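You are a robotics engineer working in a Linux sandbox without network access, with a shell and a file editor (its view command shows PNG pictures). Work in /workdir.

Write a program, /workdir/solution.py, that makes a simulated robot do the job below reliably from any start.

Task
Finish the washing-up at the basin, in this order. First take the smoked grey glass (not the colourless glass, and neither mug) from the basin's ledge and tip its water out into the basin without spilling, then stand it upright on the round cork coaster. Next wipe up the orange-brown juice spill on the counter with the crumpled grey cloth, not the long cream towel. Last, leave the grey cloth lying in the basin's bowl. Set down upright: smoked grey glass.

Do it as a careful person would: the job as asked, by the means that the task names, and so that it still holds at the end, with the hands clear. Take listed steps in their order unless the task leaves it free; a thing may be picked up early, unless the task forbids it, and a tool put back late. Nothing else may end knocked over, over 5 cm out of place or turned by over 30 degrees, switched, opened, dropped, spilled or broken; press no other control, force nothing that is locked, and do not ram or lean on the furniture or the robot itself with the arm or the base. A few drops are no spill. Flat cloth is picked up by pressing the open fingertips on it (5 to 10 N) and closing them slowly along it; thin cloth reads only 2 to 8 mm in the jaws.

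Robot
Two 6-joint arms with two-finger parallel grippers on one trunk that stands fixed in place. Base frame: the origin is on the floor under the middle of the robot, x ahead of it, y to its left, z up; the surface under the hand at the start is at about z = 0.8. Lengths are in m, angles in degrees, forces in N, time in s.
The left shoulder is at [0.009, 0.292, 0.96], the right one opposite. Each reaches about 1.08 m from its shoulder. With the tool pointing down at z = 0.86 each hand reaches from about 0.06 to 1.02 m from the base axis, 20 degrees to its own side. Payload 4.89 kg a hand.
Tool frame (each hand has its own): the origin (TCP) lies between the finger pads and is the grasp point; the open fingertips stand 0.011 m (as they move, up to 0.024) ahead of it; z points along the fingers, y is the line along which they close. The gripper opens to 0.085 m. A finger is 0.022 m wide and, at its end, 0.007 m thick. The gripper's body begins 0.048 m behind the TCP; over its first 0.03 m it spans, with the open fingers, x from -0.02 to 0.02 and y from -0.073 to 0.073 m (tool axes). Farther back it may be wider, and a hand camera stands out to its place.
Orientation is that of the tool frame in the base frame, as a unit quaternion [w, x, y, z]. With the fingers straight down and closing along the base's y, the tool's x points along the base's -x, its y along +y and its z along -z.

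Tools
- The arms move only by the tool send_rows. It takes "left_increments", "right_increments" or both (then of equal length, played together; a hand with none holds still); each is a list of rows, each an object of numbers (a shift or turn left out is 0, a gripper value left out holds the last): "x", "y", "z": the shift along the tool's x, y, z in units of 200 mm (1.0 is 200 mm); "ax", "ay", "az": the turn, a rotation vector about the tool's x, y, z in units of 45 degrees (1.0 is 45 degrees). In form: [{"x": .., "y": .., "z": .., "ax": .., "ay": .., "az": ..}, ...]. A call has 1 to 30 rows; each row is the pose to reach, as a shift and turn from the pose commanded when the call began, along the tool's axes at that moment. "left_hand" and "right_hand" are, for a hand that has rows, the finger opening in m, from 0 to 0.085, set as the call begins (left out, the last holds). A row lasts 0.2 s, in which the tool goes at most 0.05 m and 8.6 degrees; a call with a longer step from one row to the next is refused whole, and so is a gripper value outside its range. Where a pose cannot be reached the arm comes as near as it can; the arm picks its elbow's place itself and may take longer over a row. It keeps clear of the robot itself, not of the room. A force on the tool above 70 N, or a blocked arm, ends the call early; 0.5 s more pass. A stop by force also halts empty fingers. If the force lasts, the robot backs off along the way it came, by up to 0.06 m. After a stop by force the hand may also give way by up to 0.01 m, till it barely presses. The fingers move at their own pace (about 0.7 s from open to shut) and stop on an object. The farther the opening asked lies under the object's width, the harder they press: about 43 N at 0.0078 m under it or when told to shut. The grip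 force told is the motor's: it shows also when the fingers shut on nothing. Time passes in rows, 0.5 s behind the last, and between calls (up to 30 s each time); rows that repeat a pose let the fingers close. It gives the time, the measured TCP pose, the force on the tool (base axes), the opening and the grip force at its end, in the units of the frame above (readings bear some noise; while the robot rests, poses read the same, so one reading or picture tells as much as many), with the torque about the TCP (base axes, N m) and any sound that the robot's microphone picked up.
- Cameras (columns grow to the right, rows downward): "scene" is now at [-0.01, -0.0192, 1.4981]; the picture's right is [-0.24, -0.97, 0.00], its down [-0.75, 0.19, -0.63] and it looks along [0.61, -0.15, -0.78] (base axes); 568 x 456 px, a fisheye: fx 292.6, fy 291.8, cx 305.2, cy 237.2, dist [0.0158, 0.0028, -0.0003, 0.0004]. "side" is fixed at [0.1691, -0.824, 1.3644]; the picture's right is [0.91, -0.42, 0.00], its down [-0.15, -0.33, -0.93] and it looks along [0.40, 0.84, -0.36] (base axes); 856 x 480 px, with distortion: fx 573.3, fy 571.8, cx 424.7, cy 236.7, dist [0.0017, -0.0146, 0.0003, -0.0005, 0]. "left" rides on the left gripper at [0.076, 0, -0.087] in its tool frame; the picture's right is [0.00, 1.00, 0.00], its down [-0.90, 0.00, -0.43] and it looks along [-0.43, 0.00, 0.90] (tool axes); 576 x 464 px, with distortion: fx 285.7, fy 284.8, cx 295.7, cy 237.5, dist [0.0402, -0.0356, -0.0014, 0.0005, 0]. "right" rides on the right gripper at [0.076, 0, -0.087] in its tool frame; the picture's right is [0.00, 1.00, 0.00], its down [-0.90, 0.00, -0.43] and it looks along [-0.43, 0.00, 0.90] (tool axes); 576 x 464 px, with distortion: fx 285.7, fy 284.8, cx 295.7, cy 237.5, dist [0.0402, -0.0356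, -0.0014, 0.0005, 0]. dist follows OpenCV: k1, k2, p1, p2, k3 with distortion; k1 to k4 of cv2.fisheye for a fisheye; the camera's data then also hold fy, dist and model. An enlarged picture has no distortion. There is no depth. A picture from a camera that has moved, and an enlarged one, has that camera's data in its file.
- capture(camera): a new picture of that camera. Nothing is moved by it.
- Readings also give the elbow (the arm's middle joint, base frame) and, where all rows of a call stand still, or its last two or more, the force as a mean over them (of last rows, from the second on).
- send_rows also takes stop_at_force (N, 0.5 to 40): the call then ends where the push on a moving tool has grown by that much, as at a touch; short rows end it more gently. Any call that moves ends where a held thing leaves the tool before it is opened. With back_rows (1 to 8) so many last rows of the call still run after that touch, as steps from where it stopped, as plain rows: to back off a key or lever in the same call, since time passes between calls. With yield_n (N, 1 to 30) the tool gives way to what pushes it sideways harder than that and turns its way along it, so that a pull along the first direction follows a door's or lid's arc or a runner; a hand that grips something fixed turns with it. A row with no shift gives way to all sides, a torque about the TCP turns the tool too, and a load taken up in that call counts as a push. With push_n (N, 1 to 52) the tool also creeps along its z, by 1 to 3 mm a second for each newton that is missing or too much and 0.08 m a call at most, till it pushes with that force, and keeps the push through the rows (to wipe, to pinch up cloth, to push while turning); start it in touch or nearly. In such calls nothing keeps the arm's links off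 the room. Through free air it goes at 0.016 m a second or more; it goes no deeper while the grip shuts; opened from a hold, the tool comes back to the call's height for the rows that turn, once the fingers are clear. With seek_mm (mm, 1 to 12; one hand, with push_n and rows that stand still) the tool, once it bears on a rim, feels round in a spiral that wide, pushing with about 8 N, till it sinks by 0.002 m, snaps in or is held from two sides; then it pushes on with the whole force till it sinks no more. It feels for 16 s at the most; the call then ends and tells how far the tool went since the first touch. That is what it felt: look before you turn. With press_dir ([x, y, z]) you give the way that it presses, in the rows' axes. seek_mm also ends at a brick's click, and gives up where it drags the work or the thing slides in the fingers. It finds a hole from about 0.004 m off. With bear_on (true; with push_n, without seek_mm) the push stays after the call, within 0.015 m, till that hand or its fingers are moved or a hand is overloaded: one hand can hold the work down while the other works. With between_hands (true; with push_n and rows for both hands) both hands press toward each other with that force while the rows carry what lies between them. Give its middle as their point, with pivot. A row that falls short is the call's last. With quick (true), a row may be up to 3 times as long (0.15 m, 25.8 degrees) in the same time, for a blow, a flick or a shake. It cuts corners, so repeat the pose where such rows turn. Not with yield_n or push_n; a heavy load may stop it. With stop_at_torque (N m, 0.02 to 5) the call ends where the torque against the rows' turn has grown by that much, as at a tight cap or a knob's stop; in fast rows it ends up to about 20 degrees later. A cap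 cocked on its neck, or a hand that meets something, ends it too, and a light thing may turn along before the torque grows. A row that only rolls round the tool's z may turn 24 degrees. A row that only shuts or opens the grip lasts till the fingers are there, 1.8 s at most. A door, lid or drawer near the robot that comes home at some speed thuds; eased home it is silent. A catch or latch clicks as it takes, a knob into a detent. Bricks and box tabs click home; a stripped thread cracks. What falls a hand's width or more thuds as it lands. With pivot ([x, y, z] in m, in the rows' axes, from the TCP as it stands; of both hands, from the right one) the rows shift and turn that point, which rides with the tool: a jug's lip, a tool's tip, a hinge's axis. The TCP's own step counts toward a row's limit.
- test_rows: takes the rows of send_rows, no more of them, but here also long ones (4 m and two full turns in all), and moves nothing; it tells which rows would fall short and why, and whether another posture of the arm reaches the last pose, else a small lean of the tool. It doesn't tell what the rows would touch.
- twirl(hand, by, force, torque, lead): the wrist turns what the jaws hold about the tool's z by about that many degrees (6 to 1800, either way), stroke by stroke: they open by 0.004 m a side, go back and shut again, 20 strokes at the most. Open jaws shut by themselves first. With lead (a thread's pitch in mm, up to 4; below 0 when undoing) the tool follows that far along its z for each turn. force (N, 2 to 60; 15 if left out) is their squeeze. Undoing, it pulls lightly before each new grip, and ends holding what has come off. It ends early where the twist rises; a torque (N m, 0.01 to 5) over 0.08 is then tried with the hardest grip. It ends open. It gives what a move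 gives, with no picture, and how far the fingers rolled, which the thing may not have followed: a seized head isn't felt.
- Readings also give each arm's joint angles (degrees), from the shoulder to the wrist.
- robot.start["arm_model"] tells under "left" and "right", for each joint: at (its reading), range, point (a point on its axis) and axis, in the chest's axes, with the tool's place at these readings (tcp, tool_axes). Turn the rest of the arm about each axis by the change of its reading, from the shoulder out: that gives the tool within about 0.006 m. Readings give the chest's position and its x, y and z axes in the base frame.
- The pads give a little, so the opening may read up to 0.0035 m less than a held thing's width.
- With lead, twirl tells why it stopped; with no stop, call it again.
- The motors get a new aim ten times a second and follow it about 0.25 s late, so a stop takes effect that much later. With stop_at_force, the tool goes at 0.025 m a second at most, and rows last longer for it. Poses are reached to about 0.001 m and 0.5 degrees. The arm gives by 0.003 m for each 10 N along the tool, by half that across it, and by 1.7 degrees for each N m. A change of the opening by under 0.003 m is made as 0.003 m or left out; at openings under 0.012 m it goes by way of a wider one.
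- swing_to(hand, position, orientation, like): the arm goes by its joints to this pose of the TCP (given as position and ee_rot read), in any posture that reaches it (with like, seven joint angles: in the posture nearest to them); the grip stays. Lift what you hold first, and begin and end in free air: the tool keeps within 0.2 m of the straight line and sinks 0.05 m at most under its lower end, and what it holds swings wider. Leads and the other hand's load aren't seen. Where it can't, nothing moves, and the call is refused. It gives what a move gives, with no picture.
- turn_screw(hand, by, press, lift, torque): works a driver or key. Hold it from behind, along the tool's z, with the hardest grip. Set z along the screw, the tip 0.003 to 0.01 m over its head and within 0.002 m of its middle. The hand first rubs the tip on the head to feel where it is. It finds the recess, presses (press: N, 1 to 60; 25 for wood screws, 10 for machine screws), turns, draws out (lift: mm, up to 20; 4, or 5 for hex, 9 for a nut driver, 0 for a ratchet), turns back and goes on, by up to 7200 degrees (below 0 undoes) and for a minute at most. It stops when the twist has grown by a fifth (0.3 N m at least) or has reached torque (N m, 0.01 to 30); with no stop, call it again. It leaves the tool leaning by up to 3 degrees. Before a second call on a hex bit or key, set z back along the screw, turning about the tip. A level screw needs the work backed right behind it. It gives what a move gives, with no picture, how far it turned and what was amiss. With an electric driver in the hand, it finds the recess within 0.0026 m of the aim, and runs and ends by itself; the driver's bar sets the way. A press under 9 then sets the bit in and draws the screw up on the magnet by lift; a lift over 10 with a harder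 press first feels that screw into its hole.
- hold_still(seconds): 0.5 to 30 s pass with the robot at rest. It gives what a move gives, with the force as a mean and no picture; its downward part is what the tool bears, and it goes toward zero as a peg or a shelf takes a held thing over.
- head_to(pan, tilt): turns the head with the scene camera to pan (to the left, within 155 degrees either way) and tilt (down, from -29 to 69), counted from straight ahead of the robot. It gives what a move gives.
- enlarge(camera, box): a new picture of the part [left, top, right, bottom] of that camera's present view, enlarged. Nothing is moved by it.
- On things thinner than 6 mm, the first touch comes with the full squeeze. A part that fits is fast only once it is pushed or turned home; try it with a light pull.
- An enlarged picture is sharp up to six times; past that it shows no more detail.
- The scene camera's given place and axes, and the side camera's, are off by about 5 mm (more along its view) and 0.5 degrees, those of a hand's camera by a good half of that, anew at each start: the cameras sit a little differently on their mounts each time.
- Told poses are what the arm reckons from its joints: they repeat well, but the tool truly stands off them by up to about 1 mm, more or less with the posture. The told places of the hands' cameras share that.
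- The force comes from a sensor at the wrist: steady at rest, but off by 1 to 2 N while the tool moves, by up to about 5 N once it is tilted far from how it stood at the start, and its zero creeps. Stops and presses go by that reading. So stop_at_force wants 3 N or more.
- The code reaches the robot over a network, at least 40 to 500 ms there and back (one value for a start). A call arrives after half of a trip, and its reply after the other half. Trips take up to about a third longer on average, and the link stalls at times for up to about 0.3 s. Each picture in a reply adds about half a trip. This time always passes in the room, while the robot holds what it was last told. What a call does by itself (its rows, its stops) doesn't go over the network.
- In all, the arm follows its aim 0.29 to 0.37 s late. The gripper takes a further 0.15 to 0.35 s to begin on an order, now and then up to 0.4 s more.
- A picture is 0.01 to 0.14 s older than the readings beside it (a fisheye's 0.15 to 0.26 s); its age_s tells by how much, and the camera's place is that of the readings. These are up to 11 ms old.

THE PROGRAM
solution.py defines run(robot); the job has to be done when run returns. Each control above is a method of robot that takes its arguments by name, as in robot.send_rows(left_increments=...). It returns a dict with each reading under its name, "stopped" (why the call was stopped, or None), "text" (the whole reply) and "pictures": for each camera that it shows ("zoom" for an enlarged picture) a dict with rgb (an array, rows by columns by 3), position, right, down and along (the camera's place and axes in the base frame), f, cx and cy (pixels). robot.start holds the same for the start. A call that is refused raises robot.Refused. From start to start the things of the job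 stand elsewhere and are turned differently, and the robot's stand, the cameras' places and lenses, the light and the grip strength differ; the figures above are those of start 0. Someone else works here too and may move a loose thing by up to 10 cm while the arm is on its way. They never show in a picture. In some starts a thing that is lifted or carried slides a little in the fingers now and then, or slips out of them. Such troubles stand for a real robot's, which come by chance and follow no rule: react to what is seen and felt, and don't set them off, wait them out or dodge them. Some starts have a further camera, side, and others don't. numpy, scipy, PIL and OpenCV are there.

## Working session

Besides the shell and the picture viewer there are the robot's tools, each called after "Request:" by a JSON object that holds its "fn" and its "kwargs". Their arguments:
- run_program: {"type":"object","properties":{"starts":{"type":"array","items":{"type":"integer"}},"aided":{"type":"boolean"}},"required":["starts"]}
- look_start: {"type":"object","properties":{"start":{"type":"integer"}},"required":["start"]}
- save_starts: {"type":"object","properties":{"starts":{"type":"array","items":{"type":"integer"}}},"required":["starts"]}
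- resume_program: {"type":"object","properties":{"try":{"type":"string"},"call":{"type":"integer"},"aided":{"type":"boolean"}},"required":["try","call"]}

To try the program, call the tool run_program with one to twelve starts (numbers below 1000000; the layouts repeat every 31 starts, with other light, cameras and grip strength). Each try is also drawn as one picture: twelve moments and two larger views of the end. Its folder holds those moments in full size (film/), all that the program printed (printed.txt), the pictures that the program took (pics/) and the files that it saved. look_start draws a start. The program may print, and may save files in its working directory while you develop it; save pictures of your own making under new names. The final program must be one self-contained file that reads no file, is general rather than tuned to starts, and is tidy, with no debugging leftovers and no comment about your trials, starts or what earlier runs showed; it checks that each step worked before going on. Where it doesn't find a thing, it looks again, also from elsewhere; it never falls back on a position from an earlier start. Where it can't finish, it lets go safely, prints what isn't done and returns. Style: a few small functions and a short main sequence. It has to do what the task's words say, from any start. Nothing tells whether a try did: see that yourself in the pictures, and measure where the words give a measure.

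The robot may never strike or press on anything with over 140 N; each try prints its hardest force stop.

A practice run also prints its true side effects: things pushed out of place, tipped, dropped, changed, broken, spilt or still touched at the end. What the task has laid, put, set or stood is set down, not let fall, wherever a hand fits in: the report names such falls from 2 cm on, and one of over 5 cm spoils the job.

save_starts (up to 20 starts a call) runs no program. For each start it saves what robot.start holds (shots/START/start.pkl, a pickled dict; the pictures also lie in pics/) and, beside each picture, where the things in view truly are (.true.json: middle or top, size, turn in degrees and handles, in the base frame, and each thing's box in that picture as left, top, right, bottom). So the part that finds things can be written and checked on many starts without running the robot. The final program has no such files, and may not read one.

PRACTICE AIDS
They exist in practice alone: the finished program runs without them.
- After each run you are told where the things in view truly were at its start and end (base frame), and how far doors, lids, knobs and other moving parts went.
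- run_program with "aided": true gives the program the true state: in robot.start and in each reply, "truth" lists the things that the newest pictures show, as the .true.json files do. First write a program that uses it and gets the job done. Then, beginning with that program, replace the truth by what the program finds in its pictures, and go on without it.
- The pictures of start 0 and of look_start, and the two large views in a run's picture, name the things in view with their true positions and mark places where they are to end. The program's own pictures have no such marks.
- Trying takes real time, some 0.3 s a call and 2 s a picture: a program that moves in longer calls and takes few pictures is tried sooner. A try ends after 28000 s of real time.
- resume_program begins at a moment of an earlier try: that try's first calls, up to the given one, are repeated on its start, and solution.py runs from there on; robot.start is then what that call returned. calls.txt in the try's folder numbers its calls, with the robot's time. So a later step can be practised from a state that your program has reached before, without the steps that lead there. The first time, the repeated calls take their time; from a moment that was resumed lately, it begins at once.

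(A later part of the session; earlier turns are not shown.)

View /workdir/pics/m0.png

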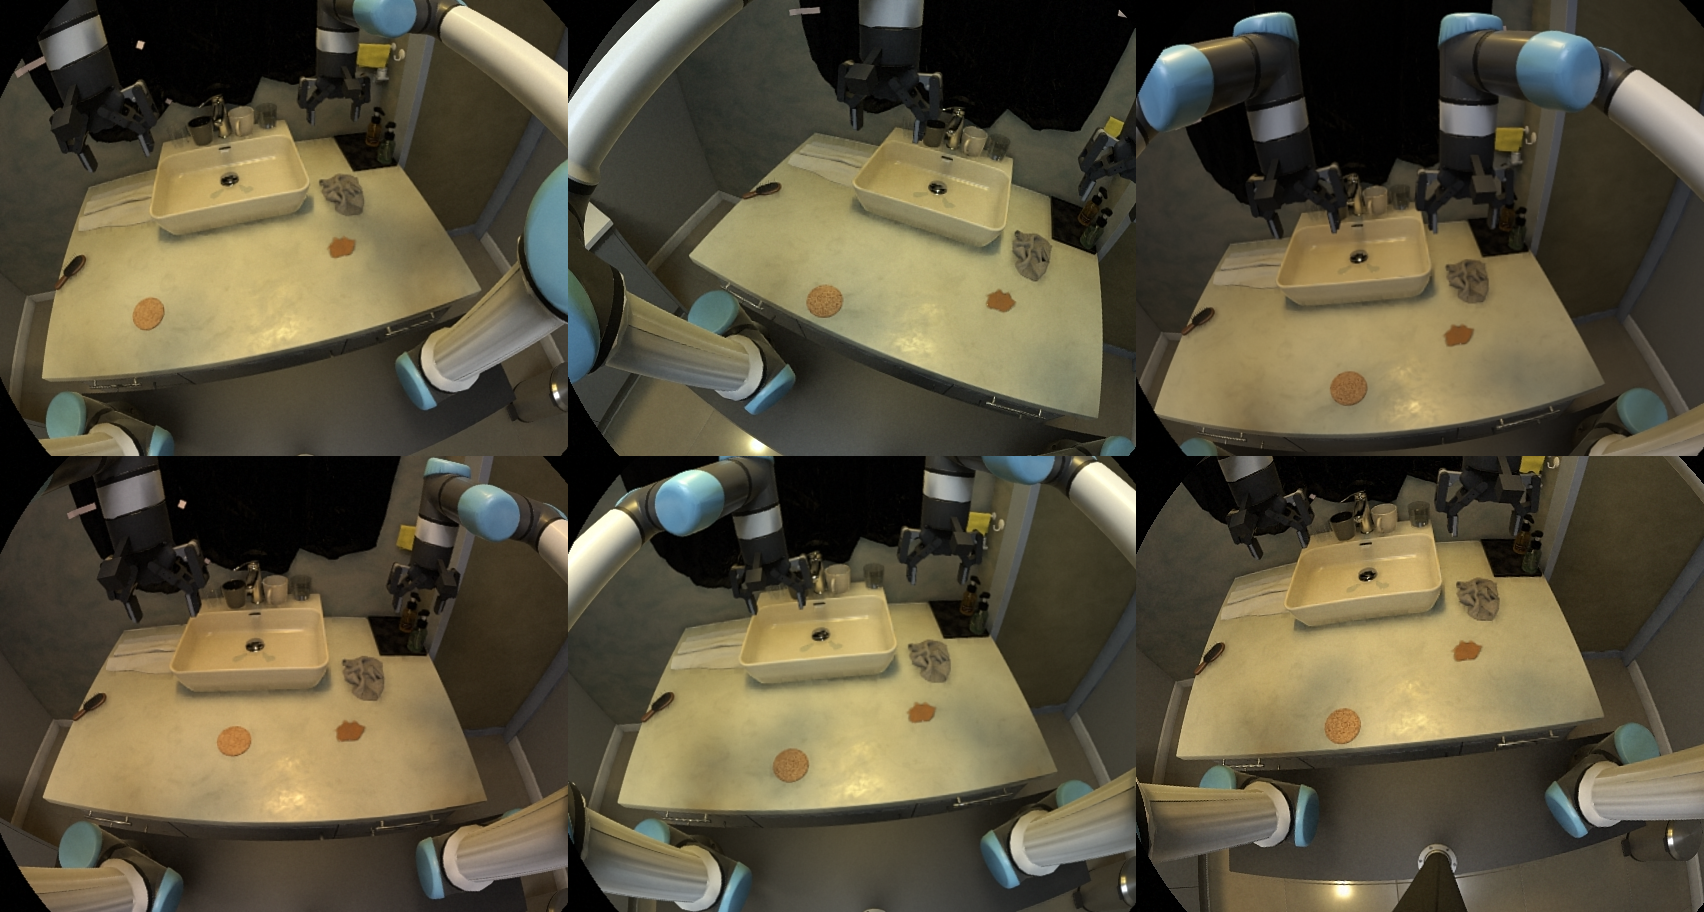

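View /workdir/pics/m6.png

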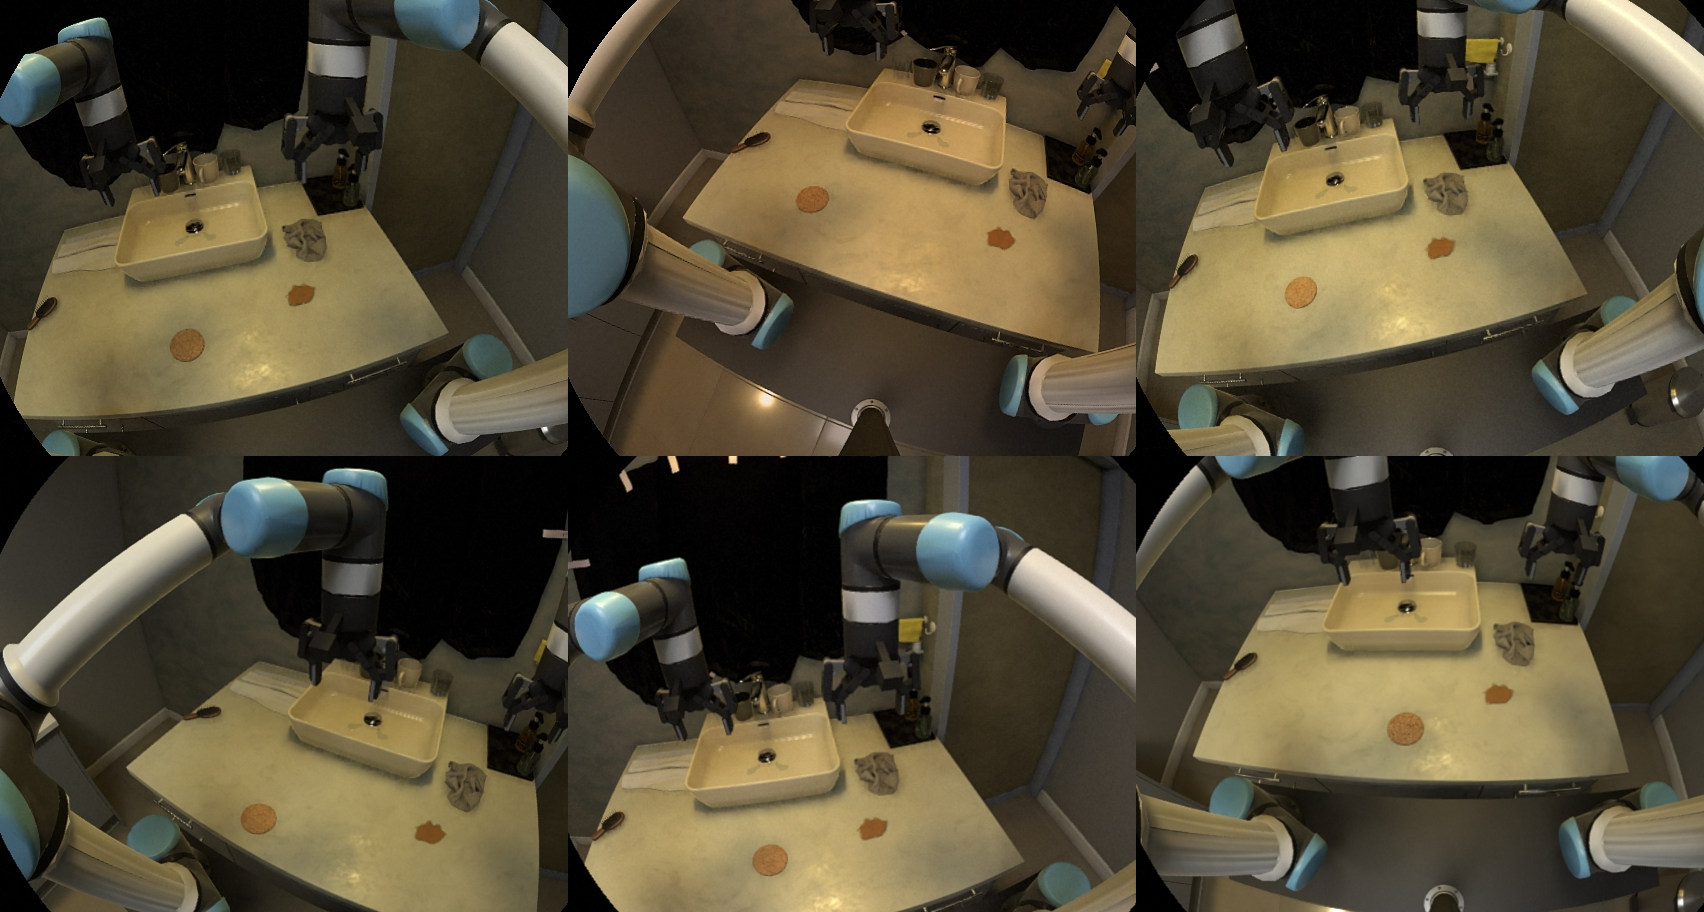

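View /workdir/pics/m12.png

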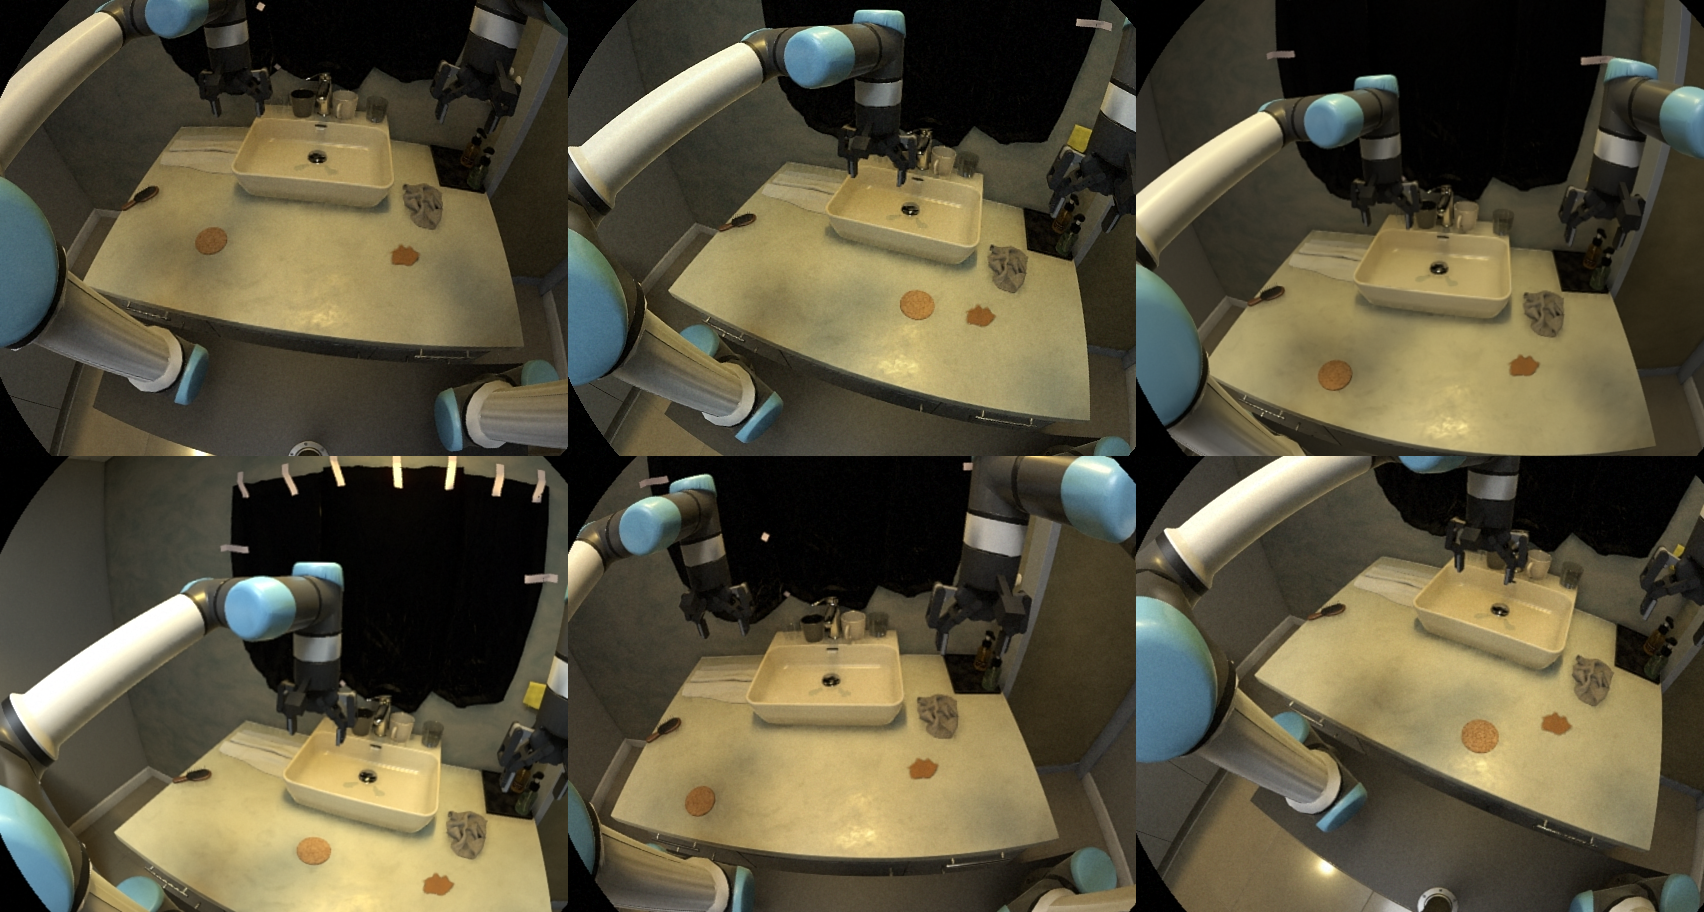

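```bash
cd /workdir; python3 -c "
import pickle,numpy as np,json
from PIL import Image
W=Image.new('RGB',(1600,1200))
for i,s in enumerate([0,1,4,9,14,26,18,23,11,12,5,17]):
    d=pickle.load(open(f'shots/{s}/start.pkl','rb'))
    im=Image.fromarray(d['pictures']['side']['rgb'])
    T={t['name']:t for t in json.load(open(f'shots/{s}/pics/000_side.true.json'))['things']}
    print(s,d['pictures']['side']['position'],list(T))
    if 'smoked glass' not in T: continue
    b=T['smoked glass']['box'];cx=(b[0]+b[2])//2-20;cy=(b[1]+b[3])//2
    W.paste(im.crop((cx-80,cy-80,cx+80,cy+80)).resize((400,400),Image.BICUBIC),(400*(i%4),400*(i//4)))
W.save('pics/a.png')
"; cat shots/18/pics/*.true.json | head -c 3000; echo; grep -o '"name": "tap lever[^}]*}' shots/23/pics/*.true.json
```

```text
0 [ 0.1691 -0.824   1.3644] ['smoked glass', 'basin', 'coaster', 'cleaning cloth', 'basin bowl']
1 [-0.0383  0.7853  1.4519] ['smoked glass', 'basin', 'coaster', 'cleaning cloth', 'basin bowl']
4 [0.2104 0.8721 1.263 ] ['smoked glass', 'basin', 'coaster', 'cleaning cloth', 'basin bowl']
9 [ 0.067  -0.7307  1.2497] ['smoked glass', 'basin', 'coaster', 'cleaning cloth', 'basin bowl']
14 [ 0.682  -0.7919  1.4255] ['smoked glass', 'basin', 'coaster', 'cleaning cloth', 'basin bowl']
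26 [-0.0686  1.1435  1.2839] ['smoked glass', 'basin', 'coaster', 'cleaning cloth', 'basin bowl']
18 [ 0.2155 -0.7515  1.2338] ['smoked glass', 'basin', 'coaster', 'cleaning cloth', 'basin bowl', 'dish soap pump']
23 [ 0.3299 -0.8164  1.233 ] ['smoked glass', 'basin', 'coaster', 'cleaning cloth', 'basin bowl', 'tap lever']
11 [-0.0531 -0.5976  1.346 ] ['smoked glass', 'basin', 'coaster', 'cleaning cloth', 'basin bowl']
12 [ 0.5786 -0.8512  1.2793] ['smoked glass', 'basin', 'coaster', 'cleaning cloth', 'basin bowl']
5 [ 0.0946 -0.7573  1.4225] ['smoked glass', 'basin', 'coaster', 'cleaning cloth', 'basin bowl']
17 [0.0396 0.8485 1.2825] ['smoked glass', 'basin', 'coaster', 'cleaning cloth', 'basin bowl']
{"time_s": 0.0, "things": [{"name": "smoked glass", "centre": [1.004, 0.025, 0.966], "size": [0.08, 0.078, 0.087], "yaw": -90.0, "tilt": 0, "foot_top_z": [0.922, 1.009], "box": [148, 399, 195, 466]}, {"name": "basin", "centre": [0.831, 0.2, 0.861], "size": [0.5, 0.434, 0.122], "yaw": -90.0, "tilt": 0, "foot_top_z": [0.8, 0.922], "box": [94, 227, 408, 422]}, {"name": "coaster", "centre": [0.385, 0.125, 0.803], "size": [0.1, 0.1, 0.006], "yaw": 2.0, "tilt": 0, "foot_top_z": [0.8, 0.806], "box": [167, 40, 233, 115]}, {"name": "cleaning cloth", "centre": [0.685, -0.182, 0.815], "corners": [[0.758, -0.114, 0.817], [0.599, -0.138, 0.804], [0.583, -0.207, 0.813], [0.758, -0.251, 0.805]], "top_z": 0.843, "own_corners": [[0.628, -0.174, 0.822], [0.712, -0.196, 0.834], [0.746, -0.113, 0.804], [0.665, -0.107, 0.813]], "lies_open": 0.41, "box": [28, 200, 103, 292]}, {"name": "basin bowl", "top": [0.795, 0.2, 0.828], "size": [0.36, 0.15], "yaw": -90.0}, {"name": "dish soap pump", "centre": [0.839, -0.408, 0.968], "handles": [[0.841, -0.412, 0.98]], "moves": "slides", "axis": [0.0, 0.0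, -1.0], "now": -0.0, "shut_open": [0.0, 0.014]}]}{"time_s": 0.0, "things": [{"name": "smoked glass", "centre": [1.004, 0.025, 0.966], "size": [0.08, 0.078, 0.087], "yaw": -90.0, "tilt": 0, "foot_top_z": [0.922, 1.009], "box": [395, 400, 433, 467]}, {"name": "basin", "centre": [0.831, 0.2, 0.861], "size": [0.5, 0.434, 0.122], "yaw": -90.0, "tilt": 0, "foot_top_z": [0.8, 0.922], "box": [368, 218, 613, 423]}, {"name": "coaster", "centre": [0.385, 0.125, 0.803], "size": [0.1, 0.1, 0.006], "yaw": 2.0, "tilt": 0, "foot_top_z": [0.8, 0.806], "box": [486, 15, 560, 95]}, {"name": "cleaning cloth", "centre": [0.685, -0.182, 0.815], "corners": [[0.758, -0.114, 0.817], [0.599, -0.138, 0.804], [0.583, -0.207, 0.813], [0.758, -0.251, 0.805]], "top_z": 0.843, "own_corners": [[0.628, -0.174, 0.822], [0.712, -0.196, 0.834], [0.746, -0.113, 0.804], [0.665, -0.107, 0.813]], "lies_open": 0.41, "box": [270, 188, 350, 286]}, {"name": "basin bowl", "top": [0.795, 0.2, 0.828], "size": [0.36, 0.15], "yaw": -90.0}, {"name": "dish soap pump", "centre": [0.839, -0.408, 0.968], "handles": [[0.841, -0.412, 0.98]], "moves": "slides", "axis": [0.0, 0.0, -1.0], "now": -0.0, "shut_open": [0.0, 0.014], "box": [161, 357, 188, 384]}]}{"time_s": 0.0, "things": [{"name": "smoked glass", "centre": [1.004, 0.025, 0.966], "size": [0.08, 0.078, 0.087], "yaw": -90.0, "tilt": 0, "foot_top_z": [0.922, 1.009], "box": [216, 45, 244, 76]}, {"name": "basin", "centre": [0.831, 0.2, 0.861], "size": [0.5, 0.434, 0.122], "yaw": -90.0, "tilt": 0, "foot_top_z": [0.8, 0.922], "box": [109, 62, 268, 186]}, {"name": "coaster", "centre": [0.385, 0.125, 0.803], "size": [0.1, 0.1, 0.006], "yaw": 2.0, "tilt": 0, "foot_top_z": [0.8, 0.806], "box": [205, 217, 240, 250]}, {"name": "cleaning cloth", "centre": [0.685, -0.182, 0.815], "corners":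 [[0.758, -0.114, 0.817], [0.599, -0.138, 0.804], [0.583, -0.207, 0.813], [0.758, -0.251, 0.805]], "top_
shots/23/pics/000_left.true.json:"name": "tap lever", "centre": [0.965, 0.167, 1.103], "handles": [[0.926, 0.193, 1.107]], "moves": "turns", "axis": [0.54, 0.84, 0.0], "pivot": [1.005, 0.142, 1.093], "now": -0.0, "shut_open": [0.0, 24.0]}
shots/23/pics/000_right.true.json:"name": "tap lever", "centre": [0.965, 0.167, 1.103], "handles": [[0.926, 0.193, 1.107]], "moves": "turns", "axis": [0.54, 0.84, 0.0], "pivot": [1.005, 0.142, 1.093], "now": -0.0, "shut_open": [0.0, 24.0]}
shots/23/pics/000_scene.true.json:"name": "tap lever", "centre": [0.965, 0.167, 1.103], "handles": [[0.926, 0.193, 1.107]], "moves": "turns", "axis": [0.54, 0.84, 0.0], "pivot": [1.005, 0.142, 1.093], "now": -0.0, "shut_open": [0.0, 24.0], "box": [380, 53, 413, 67]}
shots/23/pics/000_side.true.json:"name": "tap lever", "centre": [0.965, 0.167, 1.103], "handles": [[0.926, 0.193, 1.107]], "moves": "turns", "axis": [0.54, 0.84, 0.0], "pivot": [1.005, 0.142, 1.093], "now": -0.0, "shut_open": [0.0, 24.0], "box": [546, 155, 616, 169]}
```

View /workdir/pics/a.png

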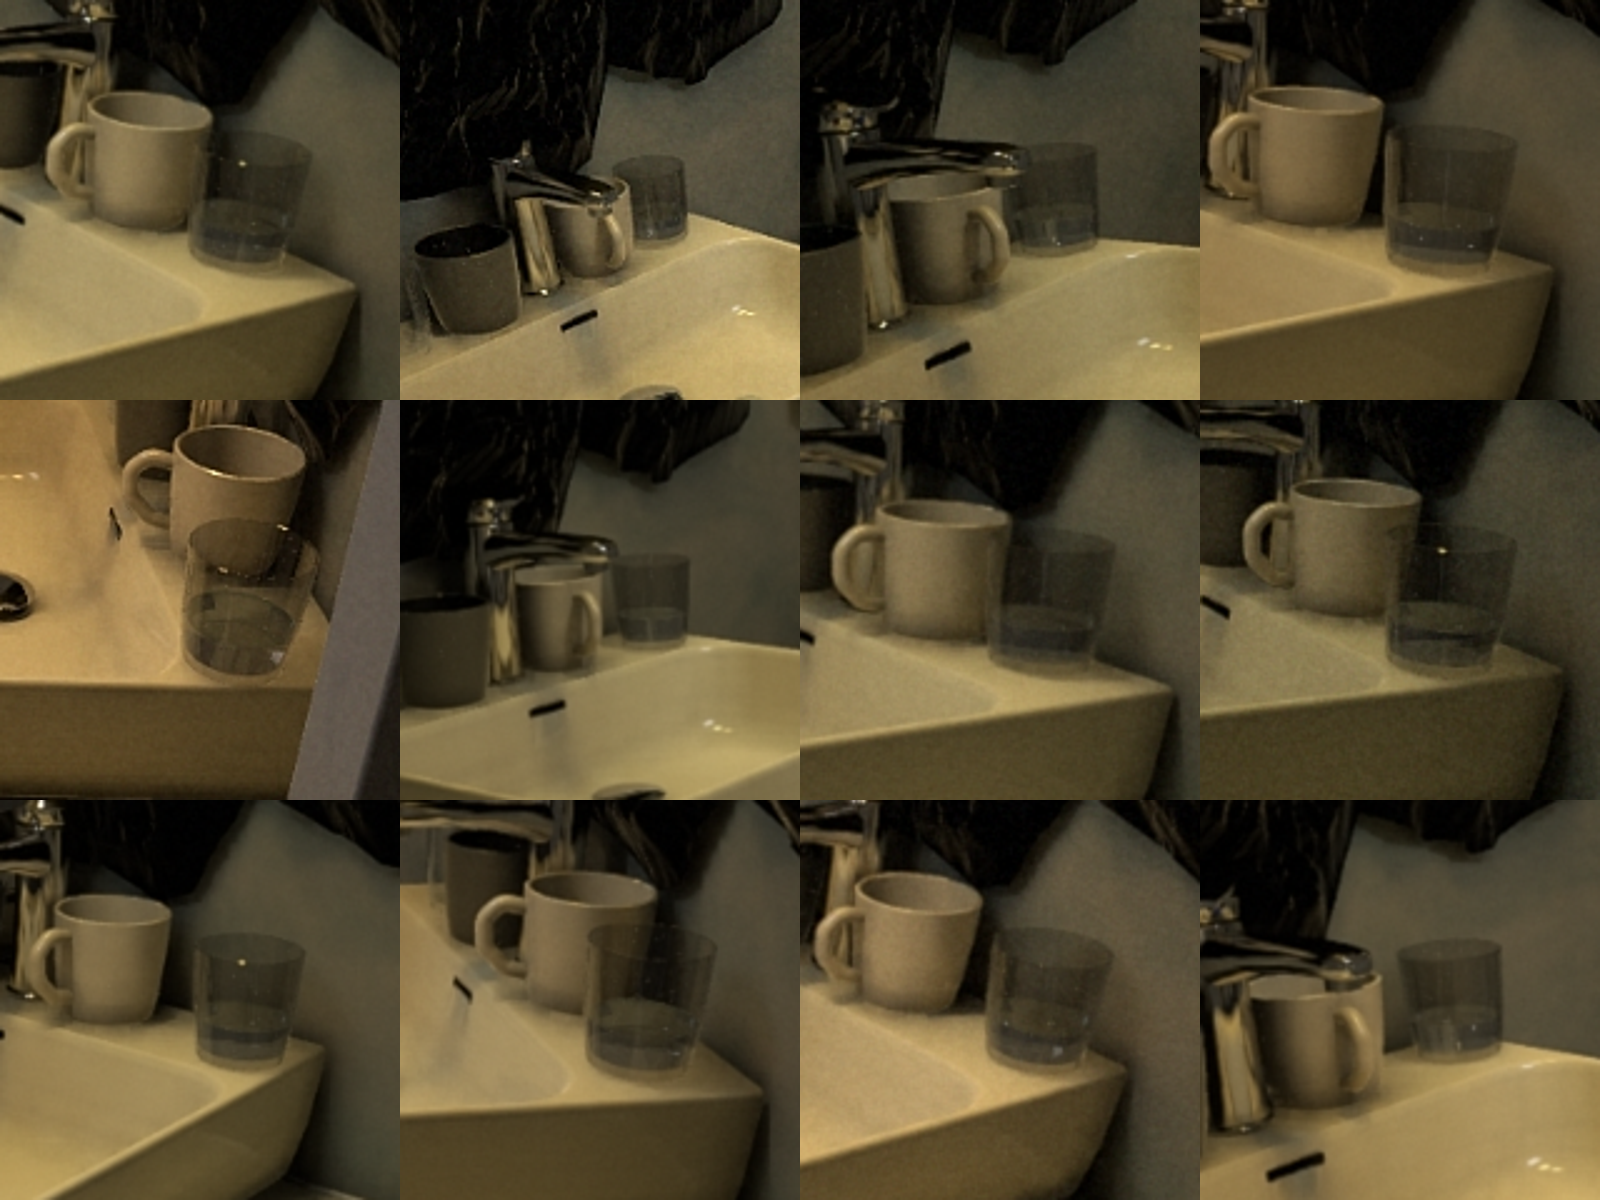

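```bash
mkdir -p /workdir/dev; cd /workdir; cat > dev/kin.py <<'E'
import numpy as np,pickle
from scipy.spatial.transform import Rotation as Rot
from scipy.optimize import least_squares
D=pickle.load(open('/workdir/shots/0/start.pkl','rb'))
def fk(q,hand='right',pts=False):
    m=D['arm_model'][hand];R=np.eye(3);t=np.zeros(3);P=[]
    for i in range(7):
        a=np.array(m['axis'][i]);p=np.array(m['point'][i])
        P.append(R@p+t+[0,0,.96])
        if not a.any():continue
        r=Rot.from_rotvec(a/np.linalg.norm(a)*np.radians(q[i]-m['at'][i])).as_matrix()
        t=t+R@(p-r@p);R=R@r
    out=(R@m['tcp']+t+[0,0,.96],R@np.array(m['tool_axes']).T)
    return out+(np.array(P),) if pts else out
def ik(p,R,q0,hand='right'):
    idx=[0,1,3,4,5,6]
    def f(x):
        q=np.zeros(7);q[idx]=x;a,b=fk(q,hand)
        return np.r_[a-p,0.3*Rot.from_matrix(b@R.T).as_rotvec()]
    r=least_squares(f,np.array(q0,float)[idx]);q=np.zeros(7);q[idx]=r.x
    return q,np.linalg.norm(r.fun)
def side(yaw,pitch,roll=0):
    "camera on top"
    R0=np.array([[0,0,1],[0,-1,0],[1,0,0]],float).T
    return Rot.from_euler('ZY',[yaw,pitch],degrees=True).as_matrix()@R0@Rot.from_euler('z',roll,degrees=True).as_matrix()
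if __name__=='__main__':
    np.set_printoptions(precision=3,suppress=True,linewidth=150)
    print(side(0,0))
    for name,p,y,pi in [('look',(0.6,-0.2,1.15),20,25),('pre',(0.85,-0.15,1.02),25,15),('g0',(1.004,-0.125,.97),25,15),('g18',(1.004,.025,.97),25,15),('g26',(1.026,-0.096,.97),25,15),('g26',(1.054,0.025,.97),25,15),('pour',(0.78,0.1,1.0),35,10),('c',(.272,.21,.86),80,15),('c',(.326,.491,.86),80,15),('c',(.457,.037,.86),60,15),('c',(.508,.395,.86),65,15)]:
        for q0 in ([10,10,0,100,-20,-90,0],[10,10,0,100,170,90,170]):
            q,e=ik(np.array(p),side(y,pi),q0);print(name,q.round(0),round(e,4),fk(q,pts=True)[2][3:6].ravel())
E
python3 dev/kin.py
```

```text
[[ 0.  0.  1.]
 [ 0. -1.  0.]
 [ 1.  0.  0.]]
look [  2.  -1.   0.  97. -20. -74.  -8.] 0.0 [ 0.053 -0.413  1.385  0.442 -0.4    1.342  0.438 -0.274  1.342]
look [  2.  -4.   0. 128. 188.  74. 172.] 0.0 [ 0.031 -0.414  1.384  0.354 -0.403  1.163  0.35  -0.276  1.163]
pre [  4.  35.   0.  74.   3. -69.  -6.] 0.0 [ 0.304 -0.397  1.307  0.674 -0.374  1.179  0.666 -0.247  1.179]
pre [  4.  43.   0.  93. 210.  69. 174.] 0.0 [ 0.349 -0.394  1.271  0.619 -0.377  0.987  0.611 -0.251  0.987]
g0 [  5.  64.   0.  29. -13. -71.  -5.] 0.0 [ 0.44  -0.381  1.147  0.83  -0.348  1.129  0.819 -0.221  1.129]
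g0 [  5.  65.   0.  57. 196.  71. 175.] 0.0 [ 0.442 -0.381  1.141  0.775 -0.353  0.937  0.765 -0.226  0.937]
g18 [ 16.  79.   0.  -0. -24. -81.  -2.] 0.0208 [ 0.46  -0.301  1.042  0.83  -0.198  1.118  0.796 -0.076  1.118]
g18 [ 16.  74.   0.  38. 186.  81. 178.] 0.0 [ 0.451 -0.302  1.08   0.801 -0.203  0.936  0.767 -0.081  0.936]
g26 [  7.  78.   0.   0. -27. -72.  -5.] 0.0026 [ 0.472 -0.364  1.047  0.853 -0.318  1.127  0.838 -0.192  1.127]
g26 [  7.  69.   0.  47. 191.  72. 175.] 0.0 [ 0.454 -0.366  1.111  0.802 -0.324  0.936  0.787 -0.198  0.936]
g26 [ 14.  80.   0.  -0. -19. -80.  -2.] 0.0591 [ 0.464 -0.31   1.032  0.838 -0.214  1.099  0.807 -0.091  1.099]
g26 [ 15.  92.   0.   0. 166.  80. 177.] 0.0018 [ 0.469 -0.304  0.948  0.848 -0.204  0.937  0.815 -0.081  0.936]
pour [ 24.  42.   0.  68.  10. -79.  -2.] 0.0 [ 0.317 -0.296  1.275  0.653 -0.145  1.14   0.601 -0.029  1.14 ]
pour [ 24.  53.   0.  82. 214.  79. 178.] 0.0 [ 0.365 -0.275  1.218  0.621 -0.16   0.944  0.569 -0.044  0.944]
c [ 49.  29.   0. 114.  36. -60.  -9.] 0.0 [ 0.191 -0.259  1.331  0.347 -0.081  1.018  0.251  0.002  1.018]
c [ 49.  53.   0. 121. 246.  60. 171.] 0.0 [ 0.278 -0.16   1.217  0.307 -0.126  0.827  0.212 -0.043  0.827]
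c [ 61.  60.   0.  52.   7. -72.  -5.] 0.0 [ 0.234 -0.093  1.169  0.41   0.223  1.019  0.299  0.285  1.019]
c [ 61.  70.   0.  65. 209.  72. 175.] 0.0 [ 0.248 -0.067  1.104  0.383  0.175  0.827  0.272  0.237  0.826]
c [ 22.  24.   0. 123.  38. -53. -12.] 0.0 [ 0.22  -0.349  1.347  0.417 -0.272  1.017  0.37  -0.154  1.017]
c [ 22.  52.   0. 130. 253.  53. 168.] 0.0 [ 0.37  -0.29   1.22   0.357 -0.295  0.828  0.31  -0.177  0.828]
c [ 49.  57.   0.  58.  10. -74.  -4.] 0.0 [ 0.29  -0.146  1.189  0.522  0.12   1.019  0.427  0.203  1.019]
c [ 49.  68.   0.  70. 212.  74. 176.] 0.0 [ 0.314 -0.118  1.118  0.487  0.079  0.826  0.391  0.163  0.826]
```

```bash
cd /workdir; cat > dev/lib0.py <<'E'
import pickle
import numpy as np
from scipy.spatial.transform import Rotation as Rot

DOWN = np.diag([-1.0, 1.0, -1.0])
LEVEL = np.array([[0, 0, 1], [0, -1, 0], [1, 0, 0]], float)
def rot(axes, *deg):
    return Rot.from_euler(axes, deg if len(deg) > 1 else deg[0], degrees=True).as_matrix()
def side(yaw, pitch, roll=0):
    return rot('ZY', yaw, pitch) @ LEVEL @ rot('z', roll)
def down(yaw=0, lean=0):
    return rot('ZY', yaw, -lean) @ DOWN
def quat(R):
    return [float(v) for v in np.roll(Rot.from_matrix(R).as_quat(), 1)]
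class Bot:
    def __init__(s, robot):
        s.r = robot; s.last = robot.start; s.n = 0
    def pose(s, h):
        return np.array(s.last[h + '_position'], float), Rot.from_quat(np.roll(s.last[h + '_ee_rot'], -1)).as_matrix()
    def call(s, name, **k):
        out = getattr(s.r, name)(**k)
        if 'right_position' in out: s.last = out
        return out
    def show(s, tag, h='right'):
        L = s.last
        print(tag, 't', L['t'], L[h + '_position'], 'F', L[h + '_force'], 'T', L[h+'_torque'], 'gap', L[h + '_finger_gap'], L[h + '_grip_force'], L[h + '_joint angles'], L['stopped'], L.get('sound'))
    def move(s, h, ways, step=0.04, turn=7.0, grip=None, hold=0, **k):
        p, R = s.pose(h); path = []
        for p1, R1 in ways:
            p1 = np.array(p1, float); R1 = R if R1 is None else R1
            w = Rot.from_matrix(R.T @ R1).as_rotvec()
            n = int(max(1, np.ceil(np.linalg.norm(p1 - p) / step), np.ceil(np.degrees(np.linalg.norm(w)) / turn)))
            path += [(p + (p1 - p) * i / n, R @ Rot.from_rotvec(w * i / n).as_matrix()) for i in range(1, n + 1)]
            p, R = p1, R1
        path += [path[-1]] * hold
        if grip is not None: k[h + '_hand'] = grip
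        for a in range(0, len(path), 30):
            p0, R0 = s.pose(h)
            rows = [dict(zip(('x', 'y', 'z', 'ax', 'ay', 'az'), map(float, np.r_[R0.T @ (p - p0) / 0.2, Rot.from_matrix(R0.T @ R).as_rotvec() / (np.pi / 4)]))) for p, R in path[a:a + 30]]
            out = s.call('send_rows', **{h + '_increments': rows}, **k)
            if out['stopped']: break
        return out
    def grip(s, h, gap, n=1, **k):
        return s.call('send_rows', **{h + '_increments': [{}] * n, h + '_hand': gap}, **k)
    def snap(s, cam, tag, box=None):
        out = s.call('enlarge', camera=cam, box=box) if box else s.call('capture', camera=cam)
        pic = out['pictures']['zoom' if box else cam]
        pickle.dump(dict(pic=pic, state={k: v for k, v in s.last.items() if k != 'pictures'}, truth=out.get('truth')), open(tag + '.pkl', 'wb'))
        return pic
def truth(out, name):
    t = out['truth']
    t = t['things'] if isinstance(t, dict) else t
    return next(x for x in t if x['name'] == name)
E
cat > dev/e1.py <<'E'
def run(robot):
    b = Bot(robot)
    print(robot.start['truth'])
    g = np.array(truth(robot.start, 'smoked glass')['centre']); bowl = np.array(truth(robot.start, 'basin bowl')['top']); c = np.array(truth(robot.start, 'coaster')['centre'])
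    o = b.move('left', [((0.42, 0.55, 1.25), DOWN)]); print(o['text']); print(list(o), list(o['pictures']))
    o = b.call('head_to', pan=0, tilt=42); print(o['text']); print(list(o), list(o['pictures']))
    try:
        o = b.call('swing_to', hand='right', position=[0.6, -0.3, 1.15], orientation=quat(side(20, 15)), like=[0, 0, 0, 95, -10, -70, -5])
        print(o['text'])
    except robot.Refused as e:
        print('refused', e); return
    b.snap('scene', 'scene0'); b.snap('scene', 'scenez', [230, 100, 400, 220]); b.snap('left', 'left0'); b.snap('right', 'r0')
    yaw = np.degrees(np.arctan2(g[1] + 0.42, g[0] - 0.06)); R = side(yaw, 5); u = R[:, 2]
    G = np.array([g[0], g[1], 0.972])
    b.move('right', [(G - 0.2 * u + [0, 0, 0.06], side(yaw, 15))]); b.show('a'); b.snap('right', 'r1'); b.snap('right', 'r1z', [200, 120, 400, 300])
    b.move('right', [(G - 0.12 * u, R)]); b.show('b'); b.snap('right', 'r2')
    b.move('right', [(G - 0.07 * u, R)]); b.show('b'); b.snap('right', 'r3')
    b.move('right', [(G - 0.003 * u, R)], stop_at_force=5); b.show('c'); b.snap('right', 'r4'); b.snap('scene', 'scenez2', [230, 100, 400, 220])
    o = b.grip('right', 0.0); b.show('grip'); print(o['text'])
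    b.move('right', [(G + [0, 0, 0.015] - 0.01 * u, R)], step=0.005, hold=3); b.show('lift'); b.snap('right', 'r5')
    b.move('right', [(G + [0, 0, 0.03] - 0.13 * u, R)], step=0.015)
    P = np.array([bowl[0], bowl[1] - 0.06, 0.995])
    b.move('right', [(P, R)], step=0.015, hold=3); b.show('pour0'); b.snap('right', 'r6')
    for roll in (40, 60, 70, 80, 90, 100, 115, 130):
        o = b.move('right', [(P, side(yaw, 5, -roll))], turn=3, hold=4); b.show('roll%d' % roll); b.snap('right', 'p%d' % roll)
        if roll == 80: print(o['text']); b.snap('scene', 'scenez3', [200, 120, 400, 280])
    b.move('right', [(P, R)], hold=3); b.show('back'); b.snap('right', 'r7')
    yaw2 = np.degrees(np.arctan2(c[1] + 0.42, c[0] - 0.06)); R2 = side(yaw2, 5)
    C = np.array([c[0], c[1], 0.806 + 0.05]) - 0.003 * R2[:, 2]
    b.move('right', [(P + [0, 0, 0.03], R), ((C[0], C[1], 1.02), R2), (C + [0, 0, 0.02], R2)], step=0.03, hold=3); b.show('hover'); b.snap('right', 'r8'); b.snap('left', 'left1'); b.snap('scene', 'scene1')
    b.move('right', [(C - [0, 0, 0.01], R2)], step=0.003, stop_at_force=4); b.show('down')
    b.grip('right', 0.085); b.show('open')
    p, _ = b.pose('right')
    b.move('right', [(p - 0.08 * R2[:, 2], R2)], step=0.015); b.show('away'); b.snap('right', 'r9'); b.snap('left', 'left2')
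E
cat dev/lib0.py dev/e1.py > solution.py
```

```text
(no output)
```

Request:
{"fn": "run_program", "kwargs": {"starts": [0], "aided": true}}

```text
start 0: the program ran to its end; ended at 72 s after 51 calls; force stops 0; side effects: none; picture: runs/003_start0/film.png
truly, at the start (base frame, m): smoked glass middle [1.004, -0.125, 0.966], turned -90.0 degrees; basin middle [0.831, 0.05, 0.861], turned -90.0 degrees; coaster middle [0.376, 0.332, 0.803], turned 151.0 degrees; cleaning cloth middle [0.685, -0.332, 0.815], its own corners [[0.628, -0.324, 0.822], [0.712, -0.346, 0.834], [0.745, -0.263, 0.804], [0.665, -0.257, 0.813]], 41% lying open; basin bowl top [0.795, 0.05, 0.828], turned -90.0 degrees
truly, at the end (base frame, m): smoked glass middle [0.376, 0.334, 0.85], turned -40.0 degrees; basin middle [0.831, 0.05, 0.861], turned -90.0 degrees; coaster middle [0.376, 0.332, 0.803], turned 151.0 degrees; cleaning cloth middle [0.685, -0.332, 0.815], its own corners [[0.628, -0.324, 0.822], [0.712, -0.346, 0.834], [0.745, -0.263, 0.804], [0.665, -0.257, 0.813]], 41% lying open; basin bowl top [0.795, 0.05, 0.828], turned -90.0 degrees; top left vanity drawer middle [0.45, 0.51, 0.678], slid to 0.0 (shut 0.0, open 0.465); second left vanity drawer middle [0.45, 0.51, 0.547], slid to 0.0 (shut 0.0, open 0.465)
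truly, parts that move: dish soap pump slides from 0 (shut) to 14 (open) mm: -0 at the start, -0 to -0 on the way, -0 at the end; tap heat collar turns from -45 (shut) to 45 (open) degrees: -33 at the start, -33 to -33 on the way, -33 at the end; tap lever turns from 0 (shut) to 24 (open) degrees: -0 at the start, -0 to -0 on the way, -0 at the end; pop-up plug slides from 0 (shut) to 11 (open) mm: -0 at the start, -0 to -0 on the way, -0 at the end; hand wash pump slides from 0 (shut) to 14 (open) mm: -0 at the start, -0 to -0 on the way, -0 at the end; top left vanity drawer slides from 0 (shut) to 465 (open) mm: 0 at the start, 0 to 0 on the way, 0 at the end; second left vanity drawer slides from 0 (shut) to 465 (open) mm: 0 at the start, 0 to 0 on the way, 0 at the end
-0.0101, 0.9955] F [-0.1, 1.8, -3.3] T [0.04, -0.15, -0.19] gap 0.0748 41.8 [21.1, 36.9, 0.0, 81.1, 23.2, -93.8, -79.4] None None
t: 42.1
left_position: [0.4202, 0.5498, 1.25]
left_ee_rot: [0.0, 0.0, 1.0, 0.0]
left_force: [0.0, -0.5, -0.1]
left_mean force: [0.0, -0.48, -0.21]
left_torque: [0.06, 0.0, -0.02]
left_finger_gap: 0.0852
left_grip_force: 0.0
left_joint angles: [-40.3, -15.6, 0.0, 87.3, 71.8, 90.0, -40.3]
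left_elbow: [-0.022, 0.3411, 1.3691]
right_position: [0.7953, -0.0101, 0.9955]
right_ee_rot: [0.351, 0.488, 0.551, 0.579]
right_force: [-0.1, 1.8, -3.3]
right_mean force: [-0.04, 1.81, -3.38]
right_torque: [0.04, -0.15, -0.19]
right_finger_gap: 0.0748
right_grip_force: 41.8
right_joint angles: [21.1, 36.9, 0.0, 81.1, 23.2, -93.8, -79.4]
right_elbow: [0.2962, -0.3221, 1.3002]
right joints allow a turn about the tool's z of: [250.0, -90.0]
chest position: [0.0001, 0.0, 0.96]
chest axes: [[1.0, 0.0, -0.0001], [0.0, 1.0, 0.0], [0.0001, 0.0, 1.0]]
head pan, tilt: [0.0, 42.0]
roll90 t 44.9 [0.7946, -0.0098, 0.9952] F [0.2, 2.1, -3.2] T [0.05, -0.15, -0.22] gap 0.0748 41.3 [21.0, 36.9, 0.0, 81.0, 22.5, -93.6, -89.9] None None
roll100 t 47.5 [0.7948, -0.0099, 0.9948] F [-0.5, 1.7, -3.8] T [0.08, -0.25, -0.2] gap 0.0748 41.5 [21.1, 36.9, 0.0, 81.2, 23.3, -93.8, -99.5] None None
roll115 t 50.4 [0.7951, -0.0099, 0.9948] F [0.1, 1.9, -3.6] T [0.06, -0.21, -0.2] gap 0.0748 42.0 [21.1, 37.0, 0.0, 81.0, 22.9, -93.9, -114.5] None None
roll130 t 53.4 [0.7955, -0.0101, 0.9949] F [-0.4, 1.5, -4.0] T [0.07, -0.27, -0.15] gap 0.0748 41.8 [20.9, 36.9, 0.0, 81.0, 22.6, -93.3, -129.9] None None
back t 58.8 [0.7948, -0.0104, 0.9951] F [0.2, 1.7, -3.9] T [0.05, -0.27, -0.17] gap 0.0748 42.3 [21.0, 36.9, 0.0, 81.2, 23.2, -93.7, 0.3] None None
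hover t 65.3 [0.3757, 0.3298, 0.8762] F [-0.5, 1.7, -2.3] T [0.04, -0.05, -0.09] gap 0.0748 42.4 [53.6, 42.5, 0.0, 92.2, 39.5, -76.3, -1.4] None None
down t 68.3 [0.375, 0.3303, 0.8561] F [0.6, 2.2, 0.8] T [0.05, -0.05, 0.0] gap 0.0748 41.4 [53.8, 44.6, 0.0, 92.6, 42.7, -76.8, -1.2] stopped in row 9 (right hand): the force on the tool changed by as much as was asked; the commanded pose now lies on the row's line, as far along as the tool got None
open t 69.8 [0.375, 0.3303, 0.8562] F [-0.1, 1.6, -0.4] T [0.05, -0.04, -0.03] gap 0.0848 0.0 [53.8, 44.6, 0.0, 92.6, 42.3, -76.7, -0.8] None None
away t 71.8 [0.3439, 0.256, 0.8629] F [0.4, 1.3, -0.5] T [0.07, -0.02, 0.03] gap 0.0852 0.2 [51.5, 36.5, 0.0, 107.5, 48.6, -74.6, -1.3] None None
```

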